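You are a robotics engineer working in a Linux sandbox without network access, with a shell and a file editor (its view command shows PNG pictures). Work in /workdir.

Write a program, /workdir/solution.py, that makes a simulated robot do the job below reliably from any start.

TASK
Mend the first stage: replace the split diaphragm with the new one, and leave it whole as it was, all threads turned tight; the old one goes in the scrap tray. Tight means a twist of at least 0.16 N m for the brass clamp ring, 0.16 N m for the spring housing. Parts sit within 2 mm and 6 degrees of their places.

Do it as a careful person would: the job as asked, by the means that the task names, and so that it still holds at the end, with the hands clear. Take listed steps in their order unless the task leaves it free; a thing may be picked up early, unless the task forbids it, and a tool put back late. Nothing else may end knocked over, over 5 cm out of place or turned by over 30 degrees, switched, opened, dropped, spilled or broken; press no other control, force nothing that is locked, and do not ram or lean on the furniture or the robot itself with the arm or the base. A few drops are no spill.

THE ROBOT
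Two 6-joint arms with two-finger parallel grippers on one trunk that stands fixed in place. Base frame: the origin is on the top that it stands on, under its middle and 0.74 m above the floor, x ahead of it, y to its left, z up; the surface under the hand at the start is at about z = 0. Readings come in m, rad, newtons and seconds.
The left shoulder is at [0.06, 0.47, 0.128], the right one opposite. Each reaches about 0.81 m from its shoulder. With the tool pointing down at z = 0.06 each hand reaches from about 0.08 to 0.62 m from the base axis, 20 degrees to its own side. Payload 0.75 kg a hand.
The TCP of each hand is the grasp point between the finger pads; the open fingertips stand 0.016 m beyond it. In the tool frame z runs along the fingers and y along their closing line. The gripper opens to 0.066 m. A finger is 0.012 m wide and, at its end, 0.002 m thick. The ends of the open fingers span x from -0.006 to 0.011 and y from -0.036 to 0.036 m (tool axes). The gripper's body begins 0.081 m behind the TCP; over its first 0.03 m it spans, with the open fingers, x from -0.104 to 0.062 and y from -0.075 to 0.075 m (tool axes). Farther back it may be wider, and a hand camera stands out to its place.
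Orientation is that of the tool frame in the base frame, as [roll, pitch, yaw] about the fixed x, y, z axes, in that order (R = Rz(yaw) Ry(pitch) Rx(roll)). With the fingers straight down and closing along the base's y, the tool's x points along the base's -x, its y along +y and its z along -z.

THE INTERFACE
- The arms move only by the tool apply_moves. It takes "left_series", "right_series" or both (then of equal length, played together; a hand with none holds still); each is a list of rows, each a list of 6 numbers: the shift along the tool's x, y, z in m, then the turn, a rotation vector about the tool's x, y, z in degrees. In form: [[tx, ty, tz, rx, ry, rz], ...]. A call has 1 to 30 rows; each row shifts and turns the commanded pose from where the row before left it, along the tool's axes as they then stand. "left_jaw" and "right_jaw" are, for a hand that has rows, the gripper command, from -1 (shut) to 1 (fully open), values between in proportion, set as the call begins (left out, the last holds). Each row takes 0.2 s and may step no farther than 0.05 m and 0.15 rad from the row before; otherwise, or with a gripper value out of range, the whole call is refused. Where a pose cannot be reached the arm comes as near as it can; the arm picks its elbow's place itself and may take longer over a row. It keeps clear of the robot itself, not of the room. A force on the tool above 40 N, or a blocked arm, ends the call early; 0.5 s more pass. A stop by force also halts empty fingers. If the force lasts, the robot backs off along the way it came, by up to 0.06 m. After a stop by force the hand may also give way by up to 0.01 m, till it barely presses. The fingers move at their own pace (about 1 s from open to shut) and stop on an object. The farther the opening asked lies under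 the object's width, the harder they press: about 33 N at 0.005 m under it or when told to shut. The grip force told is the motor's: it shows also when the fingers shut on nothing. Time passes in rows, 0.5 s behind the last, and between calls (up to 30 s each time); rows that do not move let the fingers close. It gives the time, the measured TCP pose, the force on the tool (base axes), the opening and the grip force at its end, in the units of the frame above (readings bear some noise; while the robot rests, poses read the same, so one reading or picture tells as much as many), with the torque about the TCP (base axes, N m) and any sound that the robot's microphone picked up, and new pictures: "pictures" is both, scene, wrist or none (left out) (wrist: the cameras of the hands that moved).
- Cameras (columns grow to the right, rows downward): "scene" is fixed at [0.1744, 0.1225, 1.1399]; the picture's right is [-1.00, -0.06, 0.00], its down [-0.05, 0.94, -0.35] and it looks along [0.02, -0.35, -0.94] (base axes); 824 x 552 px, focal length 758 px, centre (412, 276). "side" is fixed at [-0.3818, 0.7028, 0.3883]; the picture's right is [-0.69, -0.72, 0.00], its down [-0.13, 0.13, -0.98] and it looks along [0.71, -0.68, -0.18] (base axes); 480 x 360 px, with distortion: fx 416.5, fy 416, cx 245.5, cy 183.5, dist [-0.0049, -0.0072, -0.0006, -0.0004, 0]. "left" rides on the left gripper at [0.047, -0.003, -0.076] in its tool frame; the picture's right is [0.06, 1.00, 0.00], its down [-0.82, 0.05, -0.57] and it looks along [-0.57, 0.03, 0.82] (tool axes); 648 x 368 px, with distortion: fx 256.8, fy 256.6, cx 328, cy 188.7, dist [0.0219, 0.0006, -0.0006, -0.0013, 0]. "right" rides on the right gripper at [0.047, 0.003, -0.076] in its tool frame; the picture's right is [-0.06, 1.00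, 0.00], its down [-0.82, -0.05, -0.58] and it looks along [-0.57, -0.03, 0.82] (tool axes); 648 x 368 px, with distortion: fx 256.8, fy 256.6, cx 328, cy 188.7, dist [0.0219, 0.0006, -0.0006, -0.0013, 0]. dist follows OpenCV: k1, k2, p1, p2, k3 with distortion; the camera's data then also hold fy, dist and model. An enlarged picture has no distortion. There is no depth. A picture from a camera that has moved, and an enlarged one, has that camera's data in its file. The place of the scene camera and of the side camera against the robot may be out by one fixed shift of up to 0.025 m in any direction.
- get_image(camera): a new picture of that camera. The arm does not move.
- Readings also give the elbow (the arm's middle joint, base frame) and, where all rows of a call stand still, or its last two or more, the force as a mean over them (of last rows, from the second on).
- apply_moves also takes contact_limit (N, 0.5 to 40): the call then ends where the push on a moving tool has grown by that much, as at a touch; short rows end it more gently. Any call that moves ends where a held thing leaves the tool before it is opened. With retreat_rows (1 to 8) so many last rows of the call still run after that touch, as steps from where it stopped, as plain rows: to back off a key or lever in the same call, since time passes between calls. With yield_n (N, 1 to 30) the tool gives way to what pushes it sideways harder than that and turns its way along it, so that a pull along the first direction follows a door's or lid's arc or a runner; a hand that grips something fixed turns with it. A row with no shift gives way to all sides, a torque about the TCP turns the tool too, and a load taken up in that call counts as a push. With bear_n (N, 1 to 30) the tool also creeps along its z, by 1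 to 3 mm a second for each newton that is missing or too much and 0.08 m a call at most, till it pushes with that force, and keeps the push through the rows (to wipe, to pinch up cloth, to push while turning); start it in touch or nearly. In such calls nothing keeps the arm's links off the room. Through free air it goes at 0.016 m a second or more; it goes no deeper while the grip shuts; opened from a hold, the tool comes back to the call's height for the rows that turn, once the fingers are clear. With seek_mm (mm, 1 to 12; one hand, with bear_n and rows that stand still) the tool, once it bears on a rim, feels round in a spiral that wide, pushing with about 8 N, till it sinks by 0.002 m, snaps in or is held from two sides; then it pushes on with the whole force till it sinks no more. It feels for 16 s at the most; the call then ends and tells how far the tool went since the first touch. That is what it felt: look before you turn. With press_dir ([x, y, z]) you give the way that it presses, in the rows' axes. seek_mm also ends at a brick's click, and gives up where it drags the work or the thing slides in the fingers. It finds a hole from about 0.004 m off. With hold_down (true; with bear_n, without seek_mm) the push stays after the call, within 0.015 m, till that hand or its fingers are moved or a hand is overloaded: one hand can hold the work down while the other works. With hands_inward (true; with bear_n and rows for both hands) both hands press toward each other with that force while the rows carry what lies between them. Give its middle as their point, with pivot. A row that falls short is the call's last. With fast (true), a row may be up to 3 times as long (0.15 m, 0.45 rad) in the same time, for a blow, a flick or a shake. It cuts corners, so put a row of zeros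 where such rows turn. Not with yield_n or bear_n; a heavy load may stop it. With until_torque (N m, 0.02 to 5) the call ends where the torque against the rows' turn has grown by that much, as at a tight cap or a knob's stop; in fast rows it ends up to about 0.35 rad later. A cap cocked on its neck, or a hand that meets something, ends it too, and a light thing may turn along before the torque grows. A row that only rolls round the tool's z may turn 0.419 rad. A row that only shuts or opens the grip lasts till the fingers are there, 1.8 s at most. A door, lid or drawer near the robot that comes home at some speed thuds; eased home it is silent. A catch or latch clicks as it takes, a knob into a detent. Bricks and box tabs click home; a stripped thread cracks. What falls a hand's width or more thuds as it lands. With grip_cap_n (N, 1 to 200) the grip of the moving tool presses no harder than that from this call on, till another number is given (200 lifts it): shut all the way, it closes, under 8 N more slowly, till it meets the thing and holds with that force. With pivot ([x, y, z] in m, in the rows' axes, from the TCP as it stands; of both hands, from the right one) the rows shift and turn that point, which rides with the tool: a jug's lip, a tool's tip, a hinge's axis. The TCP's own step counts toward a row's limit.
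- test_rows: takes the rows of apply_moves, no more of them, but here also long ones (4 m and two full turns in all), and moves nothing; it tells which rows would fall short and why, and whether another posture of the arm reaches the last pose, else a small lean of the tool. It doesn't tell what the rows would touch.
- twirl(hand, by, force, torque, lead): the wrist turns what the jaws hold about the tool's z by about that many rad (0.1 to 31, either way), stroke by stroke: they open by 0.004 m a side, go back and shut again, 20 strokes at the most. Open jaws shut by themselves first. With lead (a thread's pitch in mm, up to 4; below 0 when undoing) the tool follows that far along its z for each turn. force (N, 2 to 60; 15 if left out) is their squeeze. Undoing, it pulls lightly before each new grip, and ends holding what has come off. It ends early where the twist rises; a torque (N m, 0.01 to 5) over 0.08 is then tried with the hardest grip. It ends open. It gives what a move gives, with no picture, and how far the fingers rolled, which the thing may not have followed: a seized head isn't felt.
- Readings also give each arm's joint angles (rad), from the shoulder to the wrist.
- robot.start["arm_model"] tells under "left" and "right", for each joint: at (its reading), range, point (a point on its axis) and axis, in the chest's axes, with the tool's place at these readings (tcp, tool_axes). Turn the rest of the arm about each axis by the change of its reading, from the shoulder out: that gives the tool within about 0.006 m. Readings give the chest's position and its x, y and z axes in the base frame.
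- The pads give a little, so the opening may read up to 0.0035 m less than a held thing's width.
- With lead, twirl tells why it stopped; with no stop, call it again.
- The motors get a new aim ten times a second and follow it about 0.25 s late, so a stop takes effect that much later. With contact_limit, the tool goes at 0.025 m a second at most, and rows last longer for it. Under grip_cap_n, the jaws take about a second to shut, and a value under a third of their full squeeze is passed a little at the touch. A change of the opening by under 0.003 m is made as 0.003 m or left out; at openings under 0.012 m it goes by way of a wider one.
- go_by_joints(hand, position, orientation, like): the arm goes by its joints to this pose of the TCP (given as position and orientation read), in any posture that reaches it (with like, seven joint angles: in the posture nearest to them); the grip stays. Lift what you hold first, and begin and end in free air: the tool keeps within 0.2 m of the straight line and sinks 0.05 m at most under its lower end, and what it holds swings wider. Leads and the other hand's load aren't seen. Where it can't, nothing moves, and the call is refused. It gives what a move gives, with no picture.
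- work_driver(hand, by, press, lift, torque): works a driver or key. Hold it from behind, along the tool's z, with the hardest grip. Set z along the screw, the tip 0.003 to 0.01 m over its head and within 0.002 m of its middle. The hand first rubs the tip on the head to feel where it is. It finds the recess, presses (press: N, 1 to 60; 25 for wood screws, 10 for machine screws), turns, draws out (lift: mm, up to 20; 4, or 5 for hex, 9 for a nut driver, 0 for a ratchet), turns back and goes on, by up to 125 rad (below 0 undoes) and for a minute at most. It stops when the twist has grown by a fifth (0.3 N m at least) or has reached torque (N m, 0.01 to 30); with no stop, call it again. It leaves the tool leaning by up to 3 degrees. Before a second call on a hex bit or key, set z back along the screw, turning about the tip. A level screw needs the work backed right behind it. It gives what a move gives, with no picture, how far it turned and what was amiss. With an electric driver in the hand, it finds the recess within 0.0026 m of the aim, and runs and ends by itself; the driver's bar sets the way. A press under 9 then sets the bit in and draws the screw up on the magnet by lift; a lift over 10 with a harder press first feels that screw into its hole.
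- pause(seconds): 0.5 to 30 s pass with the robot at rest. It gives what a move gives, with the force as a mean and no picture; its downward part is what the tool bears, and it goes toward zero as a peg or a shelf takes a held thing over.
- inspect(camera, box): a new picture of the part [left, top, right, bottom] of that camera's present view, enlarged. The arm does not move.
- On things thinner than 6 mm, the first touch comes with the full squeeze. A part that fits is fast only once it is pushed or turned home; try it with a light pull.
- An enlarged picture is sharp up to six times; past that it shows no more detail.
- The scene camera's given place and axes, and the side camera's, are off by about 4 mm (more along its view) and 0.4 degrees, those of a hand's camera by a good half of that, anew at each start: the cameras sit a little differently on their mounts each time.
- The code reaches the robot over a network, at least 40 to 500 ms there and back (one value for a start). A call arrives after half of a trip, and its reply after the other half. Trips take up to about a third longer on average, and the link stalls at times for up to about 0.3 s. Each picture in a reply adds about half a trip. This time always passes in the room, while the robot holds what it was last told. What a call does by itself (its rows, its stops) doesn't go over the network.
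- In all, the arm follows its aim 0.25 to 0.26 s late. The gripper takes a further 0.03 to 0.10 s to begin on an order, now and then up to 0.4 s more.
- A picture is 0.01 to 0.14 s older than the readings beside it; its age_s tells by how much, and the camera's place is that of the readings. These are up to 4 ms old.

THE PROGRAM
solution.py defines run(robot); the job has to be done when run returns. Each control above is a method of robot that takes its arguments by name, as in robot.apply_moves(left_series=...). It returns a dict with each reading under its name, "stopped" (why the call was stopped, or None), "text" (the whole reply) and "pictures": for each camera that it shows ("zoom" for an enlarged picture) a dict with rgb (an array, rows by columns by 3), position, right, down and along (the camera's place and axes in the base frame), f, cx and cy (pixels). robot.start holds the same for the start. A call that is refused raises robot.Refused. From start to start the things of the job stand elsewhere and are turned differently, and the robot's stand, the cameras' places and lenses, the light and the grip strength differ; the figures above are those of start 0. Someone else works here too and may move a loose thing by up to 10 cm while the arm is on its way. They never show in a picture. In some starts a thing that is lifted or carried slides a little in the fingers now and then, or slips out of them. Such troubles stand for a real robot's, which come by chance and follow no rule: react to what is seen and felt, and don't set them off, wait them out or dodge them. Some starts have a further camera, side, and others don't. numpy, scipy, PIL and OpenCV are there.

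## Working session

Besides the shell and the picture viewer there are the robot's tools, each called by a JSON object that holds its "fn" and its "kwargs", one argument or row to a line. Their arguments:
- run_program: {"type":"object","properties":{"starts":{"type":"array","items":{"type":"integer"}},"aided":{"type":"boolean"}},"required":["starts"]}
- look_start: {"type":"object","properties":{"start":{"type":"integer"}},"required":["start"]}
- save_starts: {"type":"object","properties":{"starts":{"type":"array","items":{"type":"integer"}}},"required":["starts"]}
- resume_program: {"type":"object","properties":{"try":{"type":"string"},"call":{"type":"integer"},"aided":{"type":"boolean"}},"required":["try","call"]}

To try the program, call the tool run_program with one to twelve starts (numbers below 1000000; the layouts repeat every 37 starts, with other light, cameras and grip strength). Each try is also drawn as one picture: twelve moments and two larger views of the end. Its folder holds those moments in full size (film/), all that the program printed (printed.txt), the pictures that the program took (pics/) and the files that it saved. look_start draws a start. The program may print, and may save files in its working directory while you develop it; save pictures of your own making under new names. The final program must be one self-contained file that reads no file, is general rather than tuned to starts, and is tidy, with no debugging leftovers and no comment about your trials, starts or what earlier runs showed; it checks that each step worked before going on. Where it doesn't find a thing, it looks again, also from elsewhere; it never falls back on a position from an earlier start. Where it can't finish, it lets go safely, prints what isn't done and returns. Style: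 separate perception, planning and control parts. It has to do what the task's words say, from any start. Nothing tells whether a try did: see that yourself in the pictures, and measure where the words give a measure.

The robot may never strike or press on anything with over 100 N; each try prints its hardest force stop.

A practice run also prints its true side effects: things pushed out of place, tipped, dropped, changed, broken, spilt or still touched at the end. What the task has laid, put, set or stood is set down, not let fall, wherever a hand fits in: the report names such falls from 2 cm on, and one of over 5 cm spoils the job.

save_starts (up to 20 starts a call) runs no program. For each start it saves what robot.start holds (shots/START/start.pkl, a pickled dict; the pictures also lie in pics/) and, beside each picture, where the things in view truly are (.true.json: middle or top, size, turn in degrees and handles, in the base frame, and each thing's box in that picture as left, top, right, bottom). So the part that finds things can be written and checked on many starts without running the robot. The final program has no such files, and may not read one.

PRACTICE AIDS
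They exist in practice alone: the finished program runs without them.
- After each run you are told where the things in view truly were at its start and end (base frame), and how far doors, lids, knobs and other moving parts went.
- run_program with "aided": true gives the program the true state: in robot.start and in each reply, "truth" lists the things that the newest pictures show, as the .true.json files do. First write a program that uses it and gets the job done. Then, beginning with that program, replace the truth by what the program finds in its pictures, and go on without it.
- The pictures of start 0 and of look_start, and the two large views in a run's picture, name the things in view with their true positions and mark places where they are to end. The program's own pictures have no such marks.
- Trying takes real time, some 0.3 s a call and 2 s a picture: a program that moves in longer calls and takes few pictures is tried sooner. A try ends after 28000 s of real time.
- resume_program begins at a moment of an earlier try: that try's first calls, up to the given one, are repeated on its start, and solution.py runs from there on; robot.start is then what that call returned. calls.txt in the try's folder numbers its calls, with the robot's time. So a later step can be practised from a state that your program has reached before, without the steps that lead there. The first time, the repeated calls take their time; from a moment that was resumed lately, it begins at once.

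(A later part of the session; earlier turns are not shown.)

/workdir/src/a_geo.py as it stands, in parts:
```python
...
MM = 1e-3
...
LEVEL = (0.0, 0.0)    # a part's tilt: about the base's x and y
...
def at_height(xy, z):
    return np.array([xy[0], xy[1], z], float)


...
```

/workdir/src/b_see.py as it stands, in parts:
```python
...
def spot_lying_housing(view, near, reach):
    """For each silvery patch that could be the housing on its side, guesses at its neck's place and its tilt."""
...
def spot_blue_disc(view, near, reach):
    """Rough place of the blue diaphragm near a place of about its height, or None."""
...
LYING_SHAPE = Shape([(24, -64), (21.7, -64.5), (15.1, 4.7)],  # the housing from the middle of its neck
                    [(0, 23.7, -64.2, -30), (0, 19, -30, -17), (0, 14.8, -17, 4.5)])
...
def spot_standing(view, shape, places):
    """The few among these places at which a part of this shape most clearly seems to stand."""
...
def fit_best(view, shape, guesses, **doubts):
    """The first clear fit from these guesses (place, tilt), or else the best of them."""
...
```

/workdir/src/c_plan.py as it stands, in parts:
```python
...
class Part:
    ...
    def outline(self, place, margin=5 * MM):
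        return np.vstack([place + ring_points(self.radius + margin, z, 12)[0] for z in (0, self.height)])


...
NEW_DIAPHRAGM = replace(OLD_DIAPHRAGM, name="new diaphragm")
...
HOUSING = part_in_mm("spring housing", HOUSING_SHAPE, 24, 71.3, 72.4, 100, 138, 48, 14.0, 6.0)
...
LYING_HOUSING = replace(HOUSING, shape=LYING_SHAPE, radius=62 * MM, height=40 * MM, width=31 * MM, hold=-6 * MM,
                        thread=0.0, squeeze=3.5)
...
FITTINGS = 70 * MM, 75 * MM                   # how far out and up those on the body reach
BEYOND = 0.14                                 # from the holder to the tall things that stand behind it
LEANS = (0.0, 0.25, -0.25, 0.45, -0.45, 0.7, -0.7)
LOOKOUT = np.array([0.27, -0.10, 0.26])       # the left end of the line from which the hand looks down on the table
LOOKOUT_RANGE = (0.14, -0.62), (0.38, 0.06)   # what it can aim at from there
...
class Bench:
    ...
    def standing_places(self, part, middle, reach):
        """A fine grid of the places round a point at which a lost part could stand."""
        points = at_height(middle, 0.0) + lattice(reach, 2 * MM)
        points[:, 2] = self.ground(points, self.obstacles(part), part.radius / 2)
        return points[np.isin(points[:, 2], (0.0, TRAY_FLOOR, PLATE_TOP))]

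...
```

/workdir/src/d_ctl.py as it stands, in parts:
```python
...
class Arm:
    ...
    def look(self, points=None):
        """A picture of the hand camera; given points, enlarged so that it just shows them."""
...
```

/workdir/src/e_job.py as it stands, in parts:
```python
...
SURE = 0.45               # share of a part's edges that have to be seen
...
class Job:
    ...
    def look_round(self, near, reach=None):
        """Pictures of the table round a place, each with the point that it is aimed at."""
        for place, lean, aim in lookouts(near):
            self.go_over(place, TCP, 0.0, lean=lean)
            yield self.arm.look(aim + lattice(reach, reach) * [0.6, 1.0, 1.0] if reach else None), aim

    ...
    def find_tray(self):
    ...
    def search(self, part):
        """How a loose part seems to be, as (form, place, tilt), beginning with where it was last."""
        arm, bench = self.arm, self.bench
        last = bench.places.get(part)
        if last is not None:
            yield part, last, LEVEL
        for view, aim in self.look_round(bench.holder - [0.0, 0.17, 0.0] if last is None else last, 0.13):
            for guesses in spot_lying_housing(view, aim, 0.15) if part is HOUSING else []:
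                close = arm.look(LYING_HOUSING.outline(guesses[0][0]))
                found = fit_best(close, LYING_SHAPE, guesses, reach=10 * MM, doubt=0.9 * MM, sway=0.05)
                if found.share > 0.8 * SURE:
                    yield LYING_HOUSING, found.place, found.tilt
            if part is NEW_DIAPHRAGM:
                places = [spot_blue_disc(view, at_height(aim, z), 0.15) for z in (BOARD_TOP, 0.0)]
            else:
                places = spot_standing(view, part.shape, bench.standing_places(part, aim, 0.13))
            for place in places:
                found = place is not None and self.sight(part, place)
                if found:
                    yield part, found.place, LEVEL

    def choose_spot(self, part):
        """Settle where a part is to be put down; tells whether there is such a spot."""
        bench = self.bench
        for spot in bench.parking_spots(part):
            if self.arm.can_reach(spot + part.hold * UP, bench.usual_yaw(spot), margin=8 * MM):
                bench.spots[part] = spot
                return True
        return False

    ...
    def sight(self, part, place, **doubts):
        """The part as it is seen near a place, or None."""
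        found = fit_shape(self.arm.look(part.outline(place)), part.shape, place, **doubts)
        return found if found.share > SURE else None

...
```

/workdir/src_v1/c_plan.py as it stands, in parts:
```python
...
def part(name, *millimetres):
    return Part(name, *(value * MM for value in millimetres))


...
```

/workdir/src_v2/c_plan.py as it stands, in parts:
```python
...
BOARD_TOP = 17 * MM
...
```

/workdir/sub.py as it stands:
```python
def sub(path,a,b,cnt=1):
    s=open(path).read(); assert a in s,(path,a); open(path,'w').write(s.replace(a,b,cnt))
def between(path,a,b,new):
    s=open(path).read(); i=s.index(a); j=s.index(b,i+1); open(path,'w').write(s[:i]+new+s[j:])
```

```bash
cd /workdir && cat src/b_see.py
```

```text
# =============================================================================
# Perception
# =============================================================================

PLATE_HALF = np.array([72.0, 58.0]) * MM
PLATE_TOP = 17.5 * MM
TRAY_HALF = np.array([55.0, 45.0]) * MM
TRAY_RIM, TRAY_FLOOR = 22 * MM, 4 * MM
BOARD_TOP = 17 * MM
HOUSING_TOP = 143.3 * MM
HOUSING_HOLE = 3.9 * MM
LYING_TILT = 1.83                                              # of the housing when it lies on its side
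LYING_PROFILE = np.array([(0, 24, 35), (22, 13, 13)]) * MM     # its outline from above, from its middle on
LYING_MIDDLE, LYING_NECK = 24 * MM, np.array([28, 0, 16.5]) * MM  # its middle's height, and its neck from under there
FINGERTIP = 16.0 * MM
FULL_OPENING = 66.0 * MM
# One open finger's outline near its end as the camera sees it: from, to, outward (tool frame, mm).
FINGER_OUTLINE = [((8.7, 33.0, 16.0), (-0.9, 33.0, 16.0), (0, -1, 0)),
                  ((-0.9, 33.0, 16.0), (-2.8, 33.2, 10.0), (-1, 0, 0)),
                  ((8.5, 35.3, 16.0), (7.2, 40.0, 16.0), (1, 0, 0))]

RED = (1.0, 0.0, 0.0)
BRIGHT = (0.33, 0.34, 0.33)
WARM = (1.0, 0.0, -1.0)


def picture_pose(picture):
    axes = np.array([picture["right"], picture["down"], picture["along"]], float).T
    return np.array(picture["position"], float), Rotation.from_matrix(axes).as_matrix()


def sample(image, pixels):
    return map_coordinates(image, [pixels[..., 1], pixels[..., 0]], order=1, mode="nearest")


def soften(gaps, scale):
    """Residuals whose squares grow only slowly beyond scale, so that stray edges count little."""
    return np.sign(gaps) * scale * np.sqrt(np.log1p((gaps / scale) ** 2))


class Rig:
    """The arm and its camera as they truly are.

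    The errors are six joint offsets, the camera's shift and turn on its seat, and a lift.
    """

    SPREAD = np.r_[1e-5, 0.004, 0.004, 0.08, 0.08, 0.08, [2.5 * MM] * 3, [0.004] * 3, 1.5 * MM]

    def __init__(self, chain, reading):
        self.chain = chain
        tcp, axes = read_pose(reading)
        place, view = picture_pose(reading["pictures"]["right"])
        self.seat = axes.T @ (place - tcp), axes.T @ view
        self.errors = np.zeros(13)
        self.whole_view = View(reading["pictures"]["right"], self, chain.home)

    @property
    def offsets(self):
        return self.errors[:6]

    def joints_of(self, picture, seed):
        """The joint readings at which a picture was taken."""
        place, view = picture_pose(picture)
        axes = view @ self.seat[1].T
        return self.chain.inverse(place - axes @ self.seat[0], axes, seed)

    def tool(self, joints):
        tcp, axes = self.chain.forward(joints + self.offsets)
        return tcp + self.errors[12] * UP, axes

    def joints_for(self, tcp, axes, seed):
        return self.chain.inverse(tcp - self.errors[12] * UP, axes, seed + self.offsets) - self.offsets

    def camera_in_tool(self):
        return self.seat[0] + self.errors[6:9], turn(self.errors[9:12]) @ self.seat[1]

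    def camera(self, joints):
        tcp, axes = self.tool(joints)
        place, view = self.camera_in_tool()
        return tcp + axes @ place, axes @ view


def read_pose(reading):
    return (np.array(reading["right_position"], float),
            Rotation.from_euler("xyz", reading["right_orientation"]).as_matrix())


class View:
    """A picture of the hand camera, placed by the rig."""

    def __init__(self, picture, rig, seed, opening=FULL_OPENING):
        self.rgb = np.asarray(picture["rgb"], np.float32)
        self.opening = opening
        self.focal = np.array([picture["f"], picture.get("fy", picture["f"])], float)
        self.centre = np.array([picture["cx"], picture["cy"]], float) - 0.5
        self.distortion = picture.get("dist")
        self.rig = rig
        self.joints = rig.joints_of(picture, seed)
        self.place()

    def place(self):
        self.position, self.axes = self.rig.camera(self.joints)

    def from_tool(self, points):
        tcp, axes = self.rig.tool(self.joints)
        return tcp + np.asarray(points) @ axes.T

    def project(self, points):
        local = (np.asarray(points) - self.position) @ self.axes
        depth = np.maximum(local[..., 2], 1e-3)
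        x, y = local[..., 0] / depth, local[..., 1] / depth
        if self.distortion is not None:
            k1, k2, p1, p2, k3 = self.distortion
            r = np.minimum(x * x + y * y, 4.0)
            gain = 1 + r * (k1 + r * (k2 + r * k3))
            x, y = (x * gain + 2 * p1 * x * y + p2 * (r + 2 * x * x),
                    y * gain + 2 * p2 * x * y + p1 * (r + 2 * y * y))
        return np.stack([x, y], -1) * self.focal + self.centre

    def shows(self, pixels, margin=3):
        rows, columns = self.rgb.shape[:2]
        return ((pixels[..., 0] > margin) & (pixels[..., 0] < columns - 1 - margin)
                & (pixels[..., 1] > margin) & (pixels[..., 1] < rows - 1 - margin))

    def sees(self, points):
        """Which points are in the picture and not behind a finger."""
        tcp, axes = self.rig.tool(self.joints)
        eye = self.rig.camera_in_tool()[0]
        rays = (points - tcp) @ axes - eye
        to_tips = (FINGERTIP - eye[2]) / np.maximum(rays[..., 2:], 1e-6)
        to_back = (eye[0] + 10 * MM) / np.maximum(-rays[..., :1], 1e-6)
        crossing = eye + rays * np.minimum(np.minimum(to_tips, to_back), 1.0)
        hidden = (np.abs(crossing[..., 1]) > self.opening / 2 - 0.5 * MM) & (crossing[..., 0] < 10 * MM)
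        return self.shows(self.project(points)) & ~hidden

    def channel(self, mix):
        return self.rgb @ np.array(mix, np.float32)

    def lightness(self):
        return np.log(self.channel(BRIGHT) + 12.0)

    def warmth(self):
        """About 0.35 on wood, 0 on white and grey, and -0.2 on the holder's plate."""
        return self.channel(WARM) / (self.rgb[..., 0] + self.rgb[..., 2] + 20.0)

    def normals(self, points, along, outward):
        """Pixels of an outline's points and its outward normals in the picture."""
        pixels = self.project(points)
        tangent = self.project(points + 1e-5 * along) - pixels
        normal = np.stack([tangent[:, 1], -tangent[:, 0]], -1)
        normal /= np.linalg.norm(normal, axis=1, keepdims=True) + 1e-12
        side = np.sum((self.project(points + 1e-5 * outward) - pixels) * normal, axis=1)
        return pixels, normal * np.where(side < 0, -1.0, 1.0)[:, None]

    def trace(self, image, pixels, normals, span):
        """Where the image rises most steeply along each normal, within span (an angle)."""
        reach = max(span * self.focal[0], 2.5)
        steps = np.arange(-reach - 2, reach + 2, 0.2)
        profile = sample(image, pixels[:, None] + steps[None, :, None] * normals[:, None])
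        slope = gaussian_filter1d(profile, 5, axis=1, order=1)[:, 10:-10] * 5
        best = slope.argmax(axis=1)
        edges = pixels + steps[10:-10][best][:, None] * normals
        inside = (best > 0) & (best < slope.shape[1] - 1) & self.shows(edges)
        return edges, np.where(inside, slope.max(axis=1), 0.0)

    def from_above(self, image, low, high, z, cell):
        """The image spread on a level plane, and which of its cells are in view."""
        x, y = np.meshgrid(np.arange(low[0], high[0], cell), np.arange(low[1], high[1], cell), indexing="ij")
        points = np.stack([x, y, np.full_like(x, z)], -1)
        return sample(image, self.project(points)), self.sees(points), points


class Edges:
    """Edge points found in a view, with the model points that they belong to."""

    def __init__(self, view, model, edges, normals, good):
        self.view, self.model = view, model[good]
        self.edges, self.normals, self.good = edges[good], normals[good], good

    def misfit(self, points):
        """Distances of the placed model points from their edges, in mrad."""
        gap = np.sum((self.view.project(points) - self.edges) * self.normals, axis=1)
        return 1e3 * gap / self.view.focal[0]


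def in_base(frame, points):
    """Points of a level frame (x, y, yaw) in the base frame."""
    return points @ about_z(frame[2]).T + [frame[0], frame[1], 0.0]


def ring_points(radius, z, count=72, arc=np.pi, middle=0.0):
    """Points of a level circle about the z axis, and their outward directions."""
    angles = middle + arc * np.linspace(-1, 1, count, endpoint=False)
    outward = np.stack([np.cos(angles), np.sin(angles), np.zeros(count)], -1)
    return radius * outward + z * UP, outward


def peaks(places, scores, floor, apart):
    """The few places that score best, no two of them close together."""
    best = []
    while len(best) < 3 and np.any(scores > floor):
        best.append(places[scores.argmax()])
        scores = np.where(np.linalg.norm((places - best[-1])[:, :2], axis=1) < apart, floor, scores)
    return best


def spot_outline(view, likeness, profile, z, near, reach, floor):
    """Where, as (x, y, yaw), a level outline best covers the cells whose likeness is 1, not -1.

    The outline's profile holds places along its middle line and its half widths there.
    """
    along, half = profile
    cell, size = 3 * MM, reach + np.hypot(along[-1], half[-1]) + 20 * MM
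    values, seen, points = view.from_above(np.clip(likeness, -1.0, 1.0), near[:2] - size, near[:2] + size, z, cell)
    values = np.where(seen, values + 1.0, 0.0).astype(np.float32)
    x, y = np.meshgrid(*[np.arange(-38, 39) * cell] * 2, indexing="ij")
    yaws, scores = np.arange(0, 2 * np.pi, 0.06), []
    for yaw in yaws:
        u, v = np.cos(yaw) * x + np.sin(yaw) * y, np.cos(yaw) * y - np.sin(yaw) * x
        out = np.maximum(abs(u) - along[-1], abs(v) - np.interp(u, along, half))
        inner, outer = (out < 0) & (out > -25 * MM), (out > 0) & (out < 18 * MM)
        stencil = (inner / inner.sum() - outer / outer.sum()).astype(np.float32)
        scores.append(cv2.filter2D(values, -1, stencil, borderType=cv2.BORDER_CONSTANT))
    allowed = np.linalg.norm(points[..., :2] - near[:2], axis=-1) < reach
    poses = np.dstack([points[..., :2], yaws[np.argmax(scores, axis=0)]])
    return peaks(poses[allowed], np.max(scores, axis=0)[allowed], floor, along[-1])


def spot_plate(view, near, reach):
    """Rough (x, y, yaw) of the holder, whose plate is bluish, or None."""
    bluish = np.where(view.channel(BRIGHT) > 150, -1.0, (0.12 - view.warmth()) / 0.2)
    return next(iter(spot_outline(view, bluish, PLATE_HALF[:, None], PLATE_TOP, near, reach, 0.75)), None)


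def spot_tray(view, near, reach):
    """(x, y, yaw) of the red tray, or None."""
    red, green, blue = np.moveaxis(view.rgb + 8.0, -1, 0)
    redness = np.log(red * blue / green ** 2) / 0.2 - 1.8
    return next(iter(spot_outline(view, redness, TRAY_HALF[:, None], 0.75 * TRAY_RIM, near, reach, 0.9)), None)


def spot_lying_housing(view, near, reach):
    """For each silvery patch that could be the housing on its side, guesses at its neck's place and its tilt."""
    bright = view.channel(BRIGHT)
    silvery = np.minimum((0.07 - view.warmth()) / 0.04, (bright / np.median(bright) - 0.65) / 0.1)
    return [[(in_base((x, y, yaw), LYING_NECK), LYING_TILT * about_z(yaw)[:2, 1])
             for yaw in heading + 0.07 * np.array([0, 1, -1, 2, -2, 3, -3])]
            for x, y, heading in spot_outline(view, silvery, LYING_PROFILE, LYING_MIDDLE, near, reach, 1.1)]


def spot_blue_disc(view, near, reach):
    """Rough place of the blue diaphragm near a place of about its height, or None."""
    cell = 1 * MM
    red, _, blue = np.moveaxis(view.rgb + 10.0, -1, 0)
    values, seen, points = view.from_above(np.log(blue / red), near[:2] - reach, near[:2] + reach, near[2], cell)
    values = np.where(seen, np.clip(values / 0.2 - 2.8, -1.0, 1.0), -1.0).astype(np.float32)
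    out = np.hypot(*np.meshgrid(*[np.arange(-24, 25) * cell] * 2))
    disc, around = (out > 7 * MM) & (out < 12 * MM), (out > 16 * MM) & (out < 24 * MM)
    score = cv2.filter2D(values, -1, (disc / disc.sum() - around / around.sum()).astype(np.float32))
    peak = np.unravel_index(score.argmax(), score.shape)
    return points[peak] if score[peak] > 1.1 else None


def plate_edges(view, holder, span):
    """The plate's upper edges, where they stand against the wood."""
    spread = np.linspace(-0.9, 0.9, 30)[:, None]
    sides = np.array([[1.0, 0, 0], [-1.0, 0, 0], [0, 1.0, 0], [0, -1.0, 0]])
    half = np.r_[PLATE_HALF, 0.0]
    model = np.vstack([(side + spread * np.cross(UP, side)) * half + PLATE_TOP * UP for side in sides])
    points = in_base(holder, model)
    outward = np.repeat(sides, len(spread), axis=0) @ about_z(holder[2]).T
    pixels, normals = view.normals(points, np.cross(UP, outward), outward)
    edges, strength = view.trace(view.channel(WARM), pixels, normals, span)
    beside = normals * max(2.5, 0.008 * view.focal[0])
    warmth = view.warmth()
    good = ((strength > 3) & (sample(warmth, edges - beside) < 0.0) & (sample(warmth, edges + beside) > 0.12)
            & (np.sum((view.position - points) * outward, axis=1) < span * 0.2))
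    return Edges(view, model, edges, normals, good)


def housing_edges(view, holder, span):
    """The rim of the black hole in the housing's top."""
    model, outward = ring_points(HOUSING_HOLE, HOUSING_TOP, 40)
    outward = outward @ about_z(holder[2]).T
    pixels, normals = view.normals(in_base(holder, model), np.cross(UP, outward), outward)
    edges, strength = view.trace(view.lightness(), pixels, normals, span)
    return Edges(view, model, edges, normals, strength > 0.05)


def finger_edges(view, span):
    """The outlines of the two open fingertips against a lighter ground."""
    model, along, outward = [], [], []
    for side in (-1.0, 1.0):
        for start, end, out in FINGER_OUTLINE:
            start, end, out = (np.array(v) * [1.0, side, 1.0] * MM for v in (start, end, out))
            for share in np.linspace(0.15, 0.85, 12):
                model.append(start + share * (end - start))
                along.append((end - start) / norm(end - start))
                outward.append(out / MM)
    model = np.array(model)
    axes = view.rig.tool(view.joints)[1]
    pixels, normals = view.normals(view.from_tool(model), np.array(along) @ axes.T, np.array(outward) @ axes.T)
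    edges, strength = view.trace(np.log(view.channel(RED) + 30.0), pixels, normals, span)
    return Edges(view, model, edges, normals, strength > 0.05)


def calibrate(rig, holder, views, finger_view=None, spans=(0.02, 0.01)):
    """Fit the rig's errors and the holder's place to views of the closed first stage.

    Returns the holder's place and the share of the expected edge points that fit.
    """
    everything = views + ([finger_view] if finger_view else [])
    for span in spans:
        for view in everything:
            view.place()
        fixed = [plate_edges(view, holder, span) for view in views]
        if span < 0.035:
            fixed += [housing_edges(view, holder, span) for view in views]
        fingers = [finger_edges(finger_view, span)] if finger_view else []

        def gaps(values):
            rig.errors = values[:13]
            for view in everything:
                view.place()
            parts = [found.misfit(in_base(values[13:], found.model)) for found in fixed]
            parts += [found.misfit(found.view.from_tool(found.model)) for found in fingers] * 2
            return np.concatenate(parts)

        def costs(values):
            return np.r_[soften(gaps(values), 100 * span) / (250 * span), values[:13] / Rig.SPREAD]

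        values = least_squares(costs, np.r_[rig.errors, holder], max_nfev=25,
                               x_scale=np.r_[Rig.SPREAD, 0.02, 0.02, 0.1]).x
        fitting, holder = np.sum(np.abs(gaps(values)) < 2.5), values[13:]
    return holder, fitting / (110.0 * len(views) + 144 * len(fingers))


def follow_holder(view, holder, spans=(0.04, 0.015, 0.008)):
    """The holder's place by its plate's edges, and how many edge points bear it out."""
    for span in spans:
        found = plate_edges(view, holder, span)

        def gaps(values):
            return found.misfit(in_base(values, found.model))

        before = holder
        holder = least_squares(lambda v: np.r_[soften(gaps(v), 100 * span), (v - before) / [0.02, 0.02, 0.2]],
                               holder, x_scale=[0.01, 0.01, 0.1], max_nfev=25).x
    return holder, int(np.sum(np.abs(gaps(holder)) < 2.5))


class Shape:
    """A round part as the camera sees it, in mm from the middle of its underside.

    Its circles are (radius, height); its solids, which may hide them, (bore, radius, from, to).
    """

    COUNT = 72

    def __init__(self, circles, solids):
        self.solids = np.array(solids) * MM
        self.points = np.array([ring_points(radius * MM, z * MM, self.COUNT)[0] for radius, z in circles])

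    def placed(self, place, tilt=LEVEL):
        return place + self.points @ turn([tilt[0], tilt[1], 0.0]).T

    def hides(self, place, points, eye):
        """Which points it hides from an eye when it stands level at a place."""
        starts, rays = points - place, eye - points
        nearest = -np.sum((starts * rays)[..., :2], axis=-1) / np.sum(rays[..., :2] ** 2, axis=-1)
        hidden = np.zeros(points.shape[:-1], bool)
        for bore, radius, low, high in self.solids:
            enters, leaves = np.clip(np.sort([(z - starts[..., 2]) / rays[..., 2] for z in (low, high)], 0), 0.002, 1)
            shares = np.array([enters, leaves, np.clip(nearest, enters, leaves)])
            out = np.linalg.norm((starts + shares[..., None] * rays)[..., :2], axis=-1)
            hidden |= (leaves > enters) & (out.min(axis=0) < radius) & (out.max(axis=0) > bore)
        return hidden


BODY_SHAPE = Shape([(13.65, 88.9), (15.2, 90), (20.15, 83), (21.15, 81), (22.6, 74.1)],
                   [(13.8, 15.1, 82, 88.8), (0, 20, 74, 81)])
DIAPHRAGM_SHAPE = Shape([(13.15, 2.3), (6.55, 2.4), (4.55, 11.6), (3.72, 12.5)],
                        [(0, 13.0, 0, 2.1), (0, 4.4, 2.3, 11.5)])
THRUST_RING_SHAPE = Shape([(13.1, 7.3), (9.55, 7.3), (12.5, 7.9), (10.15, 7.9), (13.1, 0.5), (9.55, 0.5)],
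                          [(9.7, 12.95, 0.4, 7.3)])
CLAMP_RING_SHAPE = Shape([(10.55, 17.85), (18.6, 18.1), (10.6, 14.8)],
                         [(10.7, 18.4, 14.9, 17.9), (15, 19.5, 0, 16.5)])
PAD_SHAPE = Shape([(8.85, 7.45), (5.15, 16.5), (4.13, 17.5), (8.87, 0.2)],
                  [(0, 8.7, 0, 7.3), (0, 5, 7.5, 16.3)])
SPRING_SHAPE = Shape([(10.07, 35.2), (9.05, 36.2), (10.05, 27.7)],
                     [(0, 9.9, 27.8, 35), (0, 9.3, 0, 27.8)])
HOUSING_SHAPE = Shape([(3.9, 71.3), (12.85, 71.3), (15.1, 69.2)],
                      [(0, 24, 0, 24), (0, 20, 24, 45), (0, 14.8, 45, 69)])
LYING_SHAPE = Shape([(24, -64), (21.7, -64.5), (15.1, 4.7)],  # the housing from the middle of its neck
                    [(0, 23.7, -64.2, -30), (0, 19, -30, -17), (0, 14.8, -17, 4.5)])


class EdgeMap:
    """How sharply a view's colours change, and which way."""

    def __init__(self, view, blur):
        down, right = np.gradient(cv2.GaussianBlur(view.rgb, (0, 0), blur) * 2.5 * blur, axis=(0, 1))
        self.tensor = np.stack([right * right, right * down, down * down], -1).mean(axis=2).astype(np.float32)

    def response(self, pixels, normals):
        """From 0 up: how clearly an edge with these normals runs through these pixels."""
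        flat = pixels.reshape(-1, pixels.shape[-2], 2).astype(np.float32)
        values = np.concatenate([cv2.remap(self.tensor, flat[first:first + 30000], None, cv2.INTER_LINEAR)
                                 for first in range(0, len(flat), 30000)])
        xx, xy, yy = np.moveaxis(values.reshape(pixels.shape[:-1] + (3,)), -1, 0)
        across = xx * normals[..., 0] ** 2 + 2 * xy * normals[..., 0] * normals[..., 1] + yy * normals[..., 1] ** 2
        return np.log(np.maximum((across + 9.0) / (3 * np.abs(xx + yy - across) + 9.0), 1.0))


def circle_normals(pixels):
    along = np.roll(pixels, -1, -2) - np.roll(pixels, 1, -2)
    return along[..., ::-1] * [1.0, -1.0] / (np.linalg.norm(along, axis=-1, keepdims=True) + 1e-9)


@dataclass
class Sighting:
    place: np.ndarray
    tilt: np.ndarray
    share: float         # of the expected edges that were seen


def in_sight(view, shape, place, others, tilt):
    """Which of the shape's points are to be seen; others are the (shape, place) that may hide them."""
    eye = place + (view.position - place) @ turn([tilt[0], tilt[1], 0.0])
    visible = view.sees(shape.placed(place, tilt)) & ~shape.hides(place, shape.placed(place), eye)
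    for other, where in others:
        visible &= ~other.hides(where, shape.placed(place, tilt), view.position)
    return visible


def search_shape(view, shape, place, shifts, blur, others=(), tilt=LEVEL, every=1):
    """Scores of the shape at each shift from a place; blur is a length at that place."""
    visible = in_sight(view, shape, place, others, tilt)[:, ::every]
    edges = EdgeMap(view, max(0.8, blur * view.focal[0] / norm(view.position - place)))
    scores = []
    for some in np.array_split(shifts, len(shifts) // 2000 + 1):
        pixels = view.project(some[:, None, None] + shape.placed(place, tilt)[:, ::every])
        scores.append((np.minimum(edges.response(pixels, circle_normals(pixels)), 3.5) * visible).sum(axis=(1, 2)))
    return np.concatenate(scores) / max(visible.sum(), 30)


def lattice(reach, step, ray=UP, depths=(0.0,)):
    across = np.arange(-reach, reach + step / 2, step)
    return np.array([[x, y, 0.0] + depth * ray for x in across for y in across for depth in depths])


def spot_standing(view, shape, places):
    """The few among these places at which a part of this shape most clearly seems to stand."""
    places = places[view.sees(places)]
    tiles = np.unique(np.floor(places / 0.04), axis=0, return_inverse=True)[1].ravel()
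    scores = np.zeros(len(places))
    for tile in np.unique(tiles):
        some = places[tiles == tile]
        middle = some.mean(axis=0)
        scores[tiles == tile] = search_shape(view, shape, middle, some - middle, 1.0 * MM, every=2)
    return peaks(places, scores, 0.5, 15 * MM)


def fit_shape(view, shape, guess, reach=6 * MM, doubt=0.7 * MM, sway=0.01, others=(), tilt=LEVEL):
    """Find a part near a guess, whose height is known to within doubt and its tilt to within sway."""
    ray = view.position - shape.placed(guess)[0].mean(axis=0)
    ray, place = ray / ray[2], guess
    for span, step, depths in ((reach, 0.5 * MM, (0.0,) if doubt < MM else np.linspace(-2, 2, 5) * doubt),
                               (0.6 * MM, 0.15 * MM, np.linspace(-1, 1, 5) * doubt)):
        shifts = lattice(span, step, ray, depths)
        scores = search_shape(view, shape, place, shifts, 0.6 * step, others, tilt)
        place = place + shifts[(scores - 0.03 * ((place[2] + shifts[:, 2] - guess[2]) / doubt) ** 2).argmax()]
    edges, pose = EdgeMap(view, 1.1), np.r_[place, tilt]
    prior, spread = np.r_[guess[2], tilt], np.array([doubt, sway, sway])
    for span in (4.0, 2.5, 1.5):
        pixels = view.project(shape.placed(pose[:3], pose[3:]))
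        normals, steps = circle_normals(pixels), np.arange(-span - 1, span + 1.1, 0.2)
        profile = edges.response(pixels + steps[:, None, None, None] * normals, normals)
        profile = gaussian_filter1d(profile, 3, axis=0)
        best, visible = profile.argmax(axis=0), in_sight(view, shape, pose[:3], others, pose[3:])
        good = visible & (profile.max(axis=0) > 0.7) & (np.abs(steps[best]) <= span)
        found, weight = pixels + steps[best][..., None] * normals, 2.0 * np.sqrt(16 / max(good.sum(), 16))

        def costs(values):
            gaps = np.sum((view.project(shape.placed(values[:3], values[3:])) - found) * normals, axis=-1)
            return np.r_[weight * soften(gaps[good], 0.4 * span), (values[2:] - prior) / spread]

        pose = least_squares(costs, pose, x_scale=[MM, MM, MM, 0.05, 0.05], max_nfev=15).x
    return Sighting(pose[:3], pose[3:], good.sum() / max(visible.sum(), 40))


def fit_best(view, shape, guesses, **doubts):
    """The first clear fit from these guesses (place, tilt), or else the best of them."""
    fits = []
    for place, tilt in guesses:
        fits.append(fit_shape(view, shape, place, tilt=tilt, **doubts))
        if fits[-1].share > 0.65:
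            break
    return max(fits, key=lambda fit: fit.share)
```

```bash
cd /workdir && cat src/z_dev.py e20.py e28.py mk.sh rs.sh sub.py
```

```text
import pickle, contextlib, traceback, base64, zlib, sys, io
np.set_printoptions(precision=3, suppress=True, linewidth=200)
STATE=None
PARTS={p.name:p for p in [OLD_DIAPHRAGM,NEW_DIAPHRAGM]+UPPER_PARTS}
NAMES={'split diaphragm':['split diaphragm'],'new diaphragm':['new diaphragm'],'thrust ring':['white thrust ring'],'clamp ring':['brass clamp ring'],'spring pad':['black spring pad'],'spring with its guide':['main spring','red spring guide'],'spring housing':['spring housing']}
def chain_names():
    f=sys._getframe(2); out=[]
    while f:
        n=f.f_code.co_name
        if n in('main','go_on','run','attempt'): break
        if not n.startswith(('_','<')) and n not in('g','shift','wrapped','turn_part'): out.append(n)
        f=f.f_back
    return '.'.join(out[::-1][-3:])
class Log:
    def __init__(self, robot):
        self._r=robot; self.start=robot.start; self.Refused=robot.Refused; self.log=[('start',{},self._strip(robot.start))]; self.n=0; self.truth={}; self._tr(robot.start); self.job=None; self.pending=None; self.fits=[]
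    def _tr(self,r):
        for t in r.get('truth',[]) or []:
            o=self.truth.get(t['name']); self.truth[t['name']]=t
            if o and 'centre' in t and t['name'] not in sum(NAMES.values(),[]) and (norm(np.array(o['centre'])-t['centre'])>0.0025 or abs(o.get('yaw',0)-t.get('yaw',0))>3): print(f"!! #{self.n} MOVED {t['name']} {o['centre']} {o.get('yaw')} -> {t['centre']} {t.get('yaw')}")
    def _strip(self,r):
        d={k:v for k,v in r.items() if k!='pictures'}
        d['pictures']={c:{k:v for k,v in p.items() if k!='rgb'} for c,p in (r.get('pictures') or {}).items()}
        return d
    def __getattr__(self,name):
        f=getattr(self._r,name)
        def g(**k):
            r=f(**k); self.n+=1; self._tr(r)
            d=self._strip(r); d['by']=chain_names()
            if self.job is not None: d['rig']=self.job.arm.rig.errors.copy()
            self.log.append((name,k,d))
            for c,p in (r.get('pictures') or {}).items(): cv2.imwrite(f'c{self.n:03d}_{c}.png',p['rgb'][:,:,::-1])
            if name=='apply_moves' and self.job is not None:
                a=self.job.arm; a._note(r); tell(self.job,d['by'])
            return r
        return g
    def save(self): pickle.dump(self.log,open('log.pkl','wb')); pickle.dump(self.fits,open('fits.pkl','wb'))
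def extra(r):
    return ' | '.join(l for l in r['text'].split('\n') if not l.startswith(('left_','right_','chest','time_s','right joints','truth')))[:300]
def tell(job,tag):
    a=job.arm; r=a.reading; rv=np.degrees(turn_vector(a.axes@pointing_down(a.yaw).T)); point=job.point if job.held else (0,0,FINGERTIP)
    print(f"#{a.robot.n} {tag} t={r['time_s']:.0f} {'p' if job.held else 'tips'}={(a.where(point)*1e3).round(1)} tilt={rv[:2].round(1)} j6={a.joints[5]:.2f} F={[round(f) for f in r['right_contact_force']]} Tz={r['right_torque'][2]} w={r['right_gripper_width']*1e3:.1f} {extra(r)}")
def truth_of(r,names):
    now={t['name']:t for t in r.log[-1][2].get('truth',[])}
    return ' ; '.join(f"{n.split()[0]} {[round(v*1e3) for v in now[n]['centre'][:2]+now[n]['foot_top_z'][:1]]} y{now[n]['yaw']:.0f} t{now[n]['tilt']}" for n in names if n in now)
LOG=None
def spy(name,show):
    f=globals()[name]
    def wrapped(*a,**k):
        out=f(*a,**k); show(out,*a,**k); return out
    globals()[name]=wrapped
def show_fit(f,view,shape,guess,**k):
    fr=sys._getframe(2); part=None
    while fr and part is None: part=fr.f_locals.get('part'); fr=fr.f_back
    by=chain_names()
    LOG.fits.append(dict(n=LOG.n,part=part.name,by=by,guess=guess,k={a:b for a,b in k.items() if a!='others'},place=f.place,tilt=f.tilt,share=f.share,holder=LOG.job.bench.holder,stack=[p.name for p in LOG.job.bench.stack]))
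    print(f"  #{LOG.n} fit {by} {part.name[:12]} d={((f.place-guess)*1e3).round(1)} at {(f.place*1e3).round(1)} tilt={np.degrees(f.tilt).round(1)} share={f.share:.2f} | {truth_of(LOG,NAMES[part.name]+['first stage body'])}")
spy('fit_shape',show_fit)
spy('follow_holder',lambda o,*a,**k: print(f'  #{LOG.n} holder {(o[0][:2]*1e3).round(1)} {o[0][2]:.3f} n={o[1]}'))
spy('calibrate',lambda o,rig,*a,**k: print(f'  #{LOG.n} calibrate {(o[0][:2]*1e3).round(1)} share={o[1]:.2f} {(rig.errors*1e3).round(1)}'))
spy('spot_outline',lambda o,*a,**k: print(f'  #{LOG.n} outline {[p.round(3).tolist() for p in o]} | '+truth_of(LOG,['scrap tray','first stage body','spring housing'])))
spy('spot_blue_disc',lambda o,*a,**k: print(f'  #{LOG.n} blue {o}'))
class Pk(pickle.Pickler):
    def persistent_id(self,o): return o.name if isinstance(o,Part) else None
class Un(pickle.Unpickler):
    def persistent_load(self,n): return PARTS[n]
def MARK(job,what,**k):
    a=job.arm; r=a.robot
    d=dict(job={n:v for n,v in vars(job).items() if n not in('arm','bench')},bench=vars(job.bench),arm={n:v for n,v in vars(a).items() if n not in('robot','chain','rig')},errors=a.rig.errors,start=r.log[0][2],n=r.n,stage=job.stage,what=what,k=k,truth=r.truth)
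    d['arm']['reading']=r._strip(a.reading)
    with open(f'state_{r.n:03d}.pkl','wb') as f: Pk(f).dump(d)
    print(f'== mark {r.n} {what} stage {job.stage}')
def restore(r):
    d=Un(io.BytesIO(zlib.decompress(base64.b64decode(STATE)))).load()
    s=dict(d['start']); s['pictures']={'right':dict(s['pictures']['right'],rgb=np.zeros((368,648,3),np.uint8))}
    r.start=s; r.log=[('start',{},d['start'])]+[('old',{},{})]*d['n']; r.n=d['n']; r.truth=d['truth']
    job=Job(r); vars(job).update(d['job']); vars(job.bench).update(d['bench']); vars(job.arm).update(d['arm']); job.arm.rig.errors=d['errors']; r.job=job
    return job,d
def go_on(job,first,last=99):
    for i,(words,action) in enumerate(job.steps()):
        if first<=i<=last:
            job.stage=i; MARK(job,'stage')
            if not job.attempt(words,action): print('GAVE UP',words); MARK(job,'gaveup'); break
    else: print('ALL DONE')
    job.withdraw(); job.arm.robot.get_image(camera='scene')
_recover=Job.recover
def recover(job):
    MARK(job,'trouble'); _recover(job)
Job.recover=recover
spy('spot_standing',lambda o,*a,**k: print(f'  #{LOG.n} standing {[(p*1e3).round().tolist() for p in o]}'))
def run(robot):
    global LOG
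    with open('out.txt','w',buffering=1) as f, contextlib.redirect_stdout(f):
        r=LOG=Log(robot)
        try: main(r)
        except Exception:
            traceback.print_exc(file=f)
            with contextlib.suppress(Exception): MARK(r.job,'failed'); r.get_image(camera='right'); print([t for t in r.log[-1][2].get('truth',[]) if t['name'] in sum(NAMES.values(),[])])
        finally: r.save()
def main(r):
    job=Job(r); r.job=job; go_on(job,0)
def tru(r,part):
    r.get_image(camera='scene'); r.get_image(camera='right'); t=r.truth[NAMES[part.name][0]]; return t['centre'],t['tilt']
def topple(job,rng,box):
    arm,bench=job.arm,job.bench
    job.pick(HOUSING)
    while True:
        p=np.array([rng.uniform(*box[0]),rng.uniform(*box[1]),0.075]); yaw=rng.uniform(-1.0,2.4); lean=(rng.choice([-.8,.8]),0.0)
        pts=p+hand_points(0.05)@pointing_down(yaw,lean).T
        if np.all(pts[:,2]>bench.ground(pts,bench.obstacles(HOUSING)+[Obstacle(bench.holder,*FITTINGS)],0.01)+0.005) and arm.can_reach(p,yaw,lean): break
    job.go_over(p,HOUSING.tips,yaw,lean=lean); arm.set_jaws(FULL_OPENING); job.held=None; arm.lift(0.1); job.arm.robot.pause(seconds=4)
    bench.places[HOUSING]=at_height(p,0.0)
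def shove(job,rng,part):
    arm,bench=job.arm,job.bench; home=bench.places[part]
    for k in range(300):
        p=np.array([rng.uniform(.07,.16),rng.uniform(-.3,.02),0.0])
        if norm(p-home)>0.12 or any(norm(p[:2]-o.place[:2])<o.radius+part.radius+0.012 for o in bench.obstacles(part)): continue
        if arm.can_reach(p+part.hold*UP,bench.usual_yaw(p)): continue
        there=next((h for h in bench.holds_for(part,part,p,LEVEL) if arm.can_reach(p+part.hold*UP,*h)),None)
        here=there and next((h for h in bench.holds_for(part,part,home,LEVEL) if h[1]==there[1] and arm.can_reach(home+part.hold*UP,*h)),None)
        if here: break
    else: print('>> no shove'); return False
    print('>> shove',p,there,here)
    job.hover(part,home,*here); job.grip(part,job.sight(part,home).place); arm.lift(0.012,pace=0.004)
    job.go_over(p+0.01*UP,job.point,there[0],lean=there[1]); arm.press(p-0.004*UP,job.point,LOOSELY); job.let_go(); job.go_over(np.array([0.25,-0.2,0.2]),TCP,0.5,lean=UPRIGHT)
    return True
def again(job,part,tag):
    r=job.arm.robot; before=tru(r,part); n=r.n; MARK(job,'again',part=part)
    ok=job.attempt(tag,partial(job.take_off,part)); print('>>',tag,part.name,n,before,'->',ok,r.n-n,tru(r,part)); return ok
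_put=Job.put_away
def put_away(job):
    r=job.arm.robot; p=job.held; print('>> hang',(job.arm.where(p.tips)*1e3).round(),np.degrees(job.arm.tilt).round(),round(job.arm.opening*1e3,1),tru(r,p)); _put(job); print('>> put',tru(r,p))
Job.put_away=put_away
def main(r):
    job=Job(r); r.job=job; job.stage=0; arm=job.arm; bench=job.bench
    seed=int(abs(r.start['right_position'][0])*1e4+abs(r.start['right_position'][2])*1e5); rng=np.random.default_rng(seed+5)
    job.survey(); job.stage=1; job.take_off(HOUSING)
    if seed%3:
        for k in range(3):
            topple(job,rng,((.12,.2),(-.22,.02)))
            if not again(job,HOUSING,'topple'): return
    else:
        for part in (HOUSING,SPRING,PAD):
            if part is not HOUSING: job.take_off(part)
            if shove(job,rng,part) and not again(job,part,'shoved'): return
#!/bin/bash
# mk.sh eNN.py [runs/xxx/state_NNN.pkl]
cat src/[a-e]_*.py src/z_dev.py $1 > solution.py
if [ -n "$2" ]; then python3 -c "
import base64,zlib,sys
print('STATE=%r'%base64.b64encode(zlib.compress(open('$2','rb').read())).decode())" >> solution.py; fi
python3 -c "import ast;ast.parse(open('solution.py').read())"
#!/bin/bash
for d in runs/$1_start*; do echo "--- $d"; grep ">> \|Trying to\|Traceback\|thud\|MOVED scrap" $d/out.txt | sed 's/Trying to [a-z]*: /  T: /; s/spring housing//; s/first had to be.*/stood/; s/is nowhere.*/nowhere/; s/np.float64//g; s/\(\.[0-9][0-9][0-9]\)[0-9]*/\1/g' | uniq -c | cut -c5-125; done
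def sub(path,a,b,cnt=1):
    s=open(path).read(); assert a in s,(path,a); open(path,'w').write(s.replace(a,b,cnt))
def between(path,a,b,new):
    s=open(path).read(); i=s.index(a); j=s.index(b,i+1); open(path,'w').write(s[:i]+new+s[j:])
```

```bash
cd /workdir && python3 - <<'E'
from sub import *
sub('src/c_plan.py',"BEYOND = 0.14                                 # from the holder to the tall things that stand behind it\n",
"BEYOND = 0.14                                 # from the holder to the tall things that stand behind it\nBESIDE = 0.09                                 # from the holder to the white board on its right\n")
between('src/e_job.py',"        last = bench.places.get(part)\n","    def choose_spot",'''        last = bench.places.get(part)
        if last is not None:
            yield part, last, LEVEL
            with suppress(Trouble):
                self.find_tray()
        for view, aim in self.look_round(bench.holder - [0.0, 0.17, 0.0] if last is None else last, 0.13):
            lying = spot_lying_housing(view, aim, 0.15) if part is HOUSING else []
            for guesses in (guesses for guesses in lying if guesses[0][0][1] > bench.holder[1] - BESIDE):
                close = arm.look(LYING_HOUSING.outline(guesses[0][0]))
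                found = fit_best(close, LYING_SHAPE, guesses, reach=10 * MM, doubt=0.9 * MM, sway=0.05)
                if found.share > 0.8 * SURE:
                    yield LYING_HOUSING, found.place, found.tilt
            if part is NEW_DIAPHRAGM:
                places = [spot_blue_disc(view, at_height(aim, z), 0.15) for z in (BOARD_TOP, 0.0)]
            else:
                places = spot_standing(view, part.shape, bench.standing_places(part, aim, 0.13))
            for place in places:
                found = place is not None and self.sight(part, place)
                if found:
                    yield part, found.place, LEVEL

''')
E
./rs.sh 035 | head -80
```

```text
--- runs/035_start0
  1 !! #85 MOVED scrap tray [0.303, -0.118, 0.011] -102.0 -> [0.31, -0.117, 0.011] -98.0
  1   T: the fingers did not close on it as they should.
  1   T: it nowhere
  1   T: the arm stopped: stopped in row 3 (right hand): the force on the tool passed its limit at 48 N (the readings are
  1   T: the fingers did not close on it as they should.
  2   T: it nowhere
  1 >> topple  89 ([0.086, -0.079, 0.023], 105) -> False 1085 ([0.086, -0.079, 0.023], 105)
--- runs/035_start1
  1 !! #77 MOVED scrap tray [0.319, -0.114, 0.011] -79.0 -> [0.342, -0.116, 0.011] -72.0
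  1 >> hang [ 213. -164.   69.] [-14.  -4.] 29.4 ([0.208, -0.168, 0.047], 16)
  1 >> put ([0.187, -0.099, 0.036], 0)
  1   T: it stood
  1 >> topple  81 ([0.218, -0.183, 0.023], 105) -> True 64 ([0.19, -0.089, 0.036], 0)
  1   T: it slipped out of the fingers.
  1 >> topple  164 ([0.136, -0.225, 0.023], 105) -> True 57 ([0.19, -0.091, 0.036], 0)
  1 >> hang [ 165. -211.   73.] [14. -0.] 28.9 ([0.157, -0.208, 0.041], 1)
  1 >> put ([0.181, -0.113, 0.036], 0)
  1   T: it stood
  1 >> hang [ 132. -130.   24.] [-13.   7.] 48.3 ([0.122, -0.124, 0.044], 1)
  1 >> put ([0.189, -0.092, 0.036], 0)
  1   T: it stood
  1 >> topple  241 ([0.157, -0.178, 0.023], 105) -> True 130 ([0.189, -0.092, 0.036], 0)
--- runs/035_start2
  2   T: it nowhere
  1   T: the arm stopped: stopped in row 3 (right hand): the force on the tool passed its limit at 40 N (the readings are
  1   T: it nowhere
  1   T: the fingers did not close on it as they should.
  1   T: it nowhere
  1 >> topple  80 ([0.165, -0.356, 0.023], 105) -> False 1275 ([0.165, -0.356, 0.023], 105)
--- runs/035_start3
  1 >> shove [ 0.126 -0.013  0.   ] ((0.227), (0.7, 0.0)) ((-0.003), (0.7, 0.0))
  1 >> hang [127. -14.  22.] [-10.  39.] 47.9 ([0.119, -0.012, 0.042], 1)
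  1 >> put ([0.197, -0.101, 0.023], 105)
  1   T: it stood
  1 >> hang [ 195. -128.   70.] [13. -5.] 29.1 ([0.189, -0.124, 0.04], 4)
  1 >> put ([0.209, -0.069, 0.036], 0)
  1   T: it stood
  1 >> shoved  99 ([0.119, -0.012, 0.036], 0) -> True 135 ([0.215, -0.057, 0.036], 0)
  1 >> shove [ 0.081 -0.293  0.   ] ((0.854), (0.45, 0.0)) ((1.154), (0.45, 0.0))
  1 >> hang [  82. -294.   18.] [-20.  17.] 17.6 ([0.076, -0.292, 0.027], 1)
  1 >> put ([0.147, -0.252, 0.014], 0)
  1   T: it stood
  1 >> shoved spring with its guide 289 ([0.075, -0.292, 0.014], 0) -> True 71 ([0.145, -0.257, 0.014], 0)
  1 >> shove [ 0.103 -0.177  0.   ] ((0.826), (0.25, 0.0)) ((0.517), (0.25, 0.0))
  1 >> hang [ 100. -173.   25.] [13.  6.] 8.4 ([0.094, -0.172, 0.021], 0)
  1 >> put ([0.191, -0.183, 0.009], 0)
  1   T: it stood
  1 >> shoved spring pad 424 ([0.096, -0.174, 0.009], 0) -> True 78 ([0.195, -0.178, 0.009], 0)
--- runs/035_start4
  1 !! #80 MOVED scrap tray [0.315, -0.132, 0.011] -84.0 -> [0.336, -0.147, 0.011] -91.0
  1 >> hang [183. -22.  69.] [14.  2.] 29.2 ([0.172, 0.0, 0.044], 30)
  1 >> put ([0.272, -0.012, 0.036], 0)
  1   T: it stood
  1 >> topple  84 ([0.17, 0.012, 0.023], 105) -> True 85 ([0.273, -0.028, 0.036], 0)
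  1   T: the arm stopped: stopped in row 1 (right hand): the held thing left the tool; the commanded pose is now the meas
  1 >> hang [ 226. -220.   29.] [-15.  -0.] 47.9 ([0.223, -0.209, 0.048], 1)
  1 >> put ([0.273, -0.029, 0.036], 0)
  1   T: it stood
  1 >> topple  187 ([0.219, -0.211, 0.023], 105) -> True 112 ([0.273, -0.025, 0.036], 0)
  1 >> hang [ 227. -148.   67.] [-13.  -6.] 29.2 ([0.234, -0.154, 0.043], 35)
  1 >> put ([0.279, -0.055, 0.036], 0)
  1   T: it stood
  1 >> topple  317 ([0.238, -0.166, 0.023], 105) -> True 63 ([0.272, -0.029, 0.036], 0)
--- runs/035_start5
  1 >> shove [ 0.146 -0.013  0.   ] ((0.186), (0.45, 0.0)) ((2.170), (0.45, 0.0))
  1   T: the fingers did not close on it as they should.
  1   T: it nowhere
  1   T: the fingers did not close on it as they should.
  3   T: it nowhere
  1 >> shoved  97 ([0.137, -0.011, 0.036], 0) -> False 1383 ([0.137, -0.011, 0.036], 0)
--- runs/035_start6
  1 !! #79 MOVED scrap tray [0.303, -0.123, 0.011] -87.0 -> [0.308, -0.123, 0.011] -85.0
  1 !! #80 MOVED scrap tray [0.308, -0.123, 0.011] -85.0 -> [0.327, -0.109, 0.011] -73.0
  1 >> hang [ 239. -162.   70.] [-11. -10.] 29.0 ([0.247, -0.171, 0.042], 18)
  1 >> put ([0.208, -0.044, 0.036], 0)
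  1   T: it stood
  1 >> topple  83 ([0.264, -0.182, 0.023], 105) -> True 67 ([0.212, -0.037, 0.036], 0)
  1 >> hang [ 157. -185.   73.] [-14.   5.] 29.0 ([0.157, -0.192, 0.043], 11)
  1 >> put ([0.212, -0.04, 0.036], 0)
```

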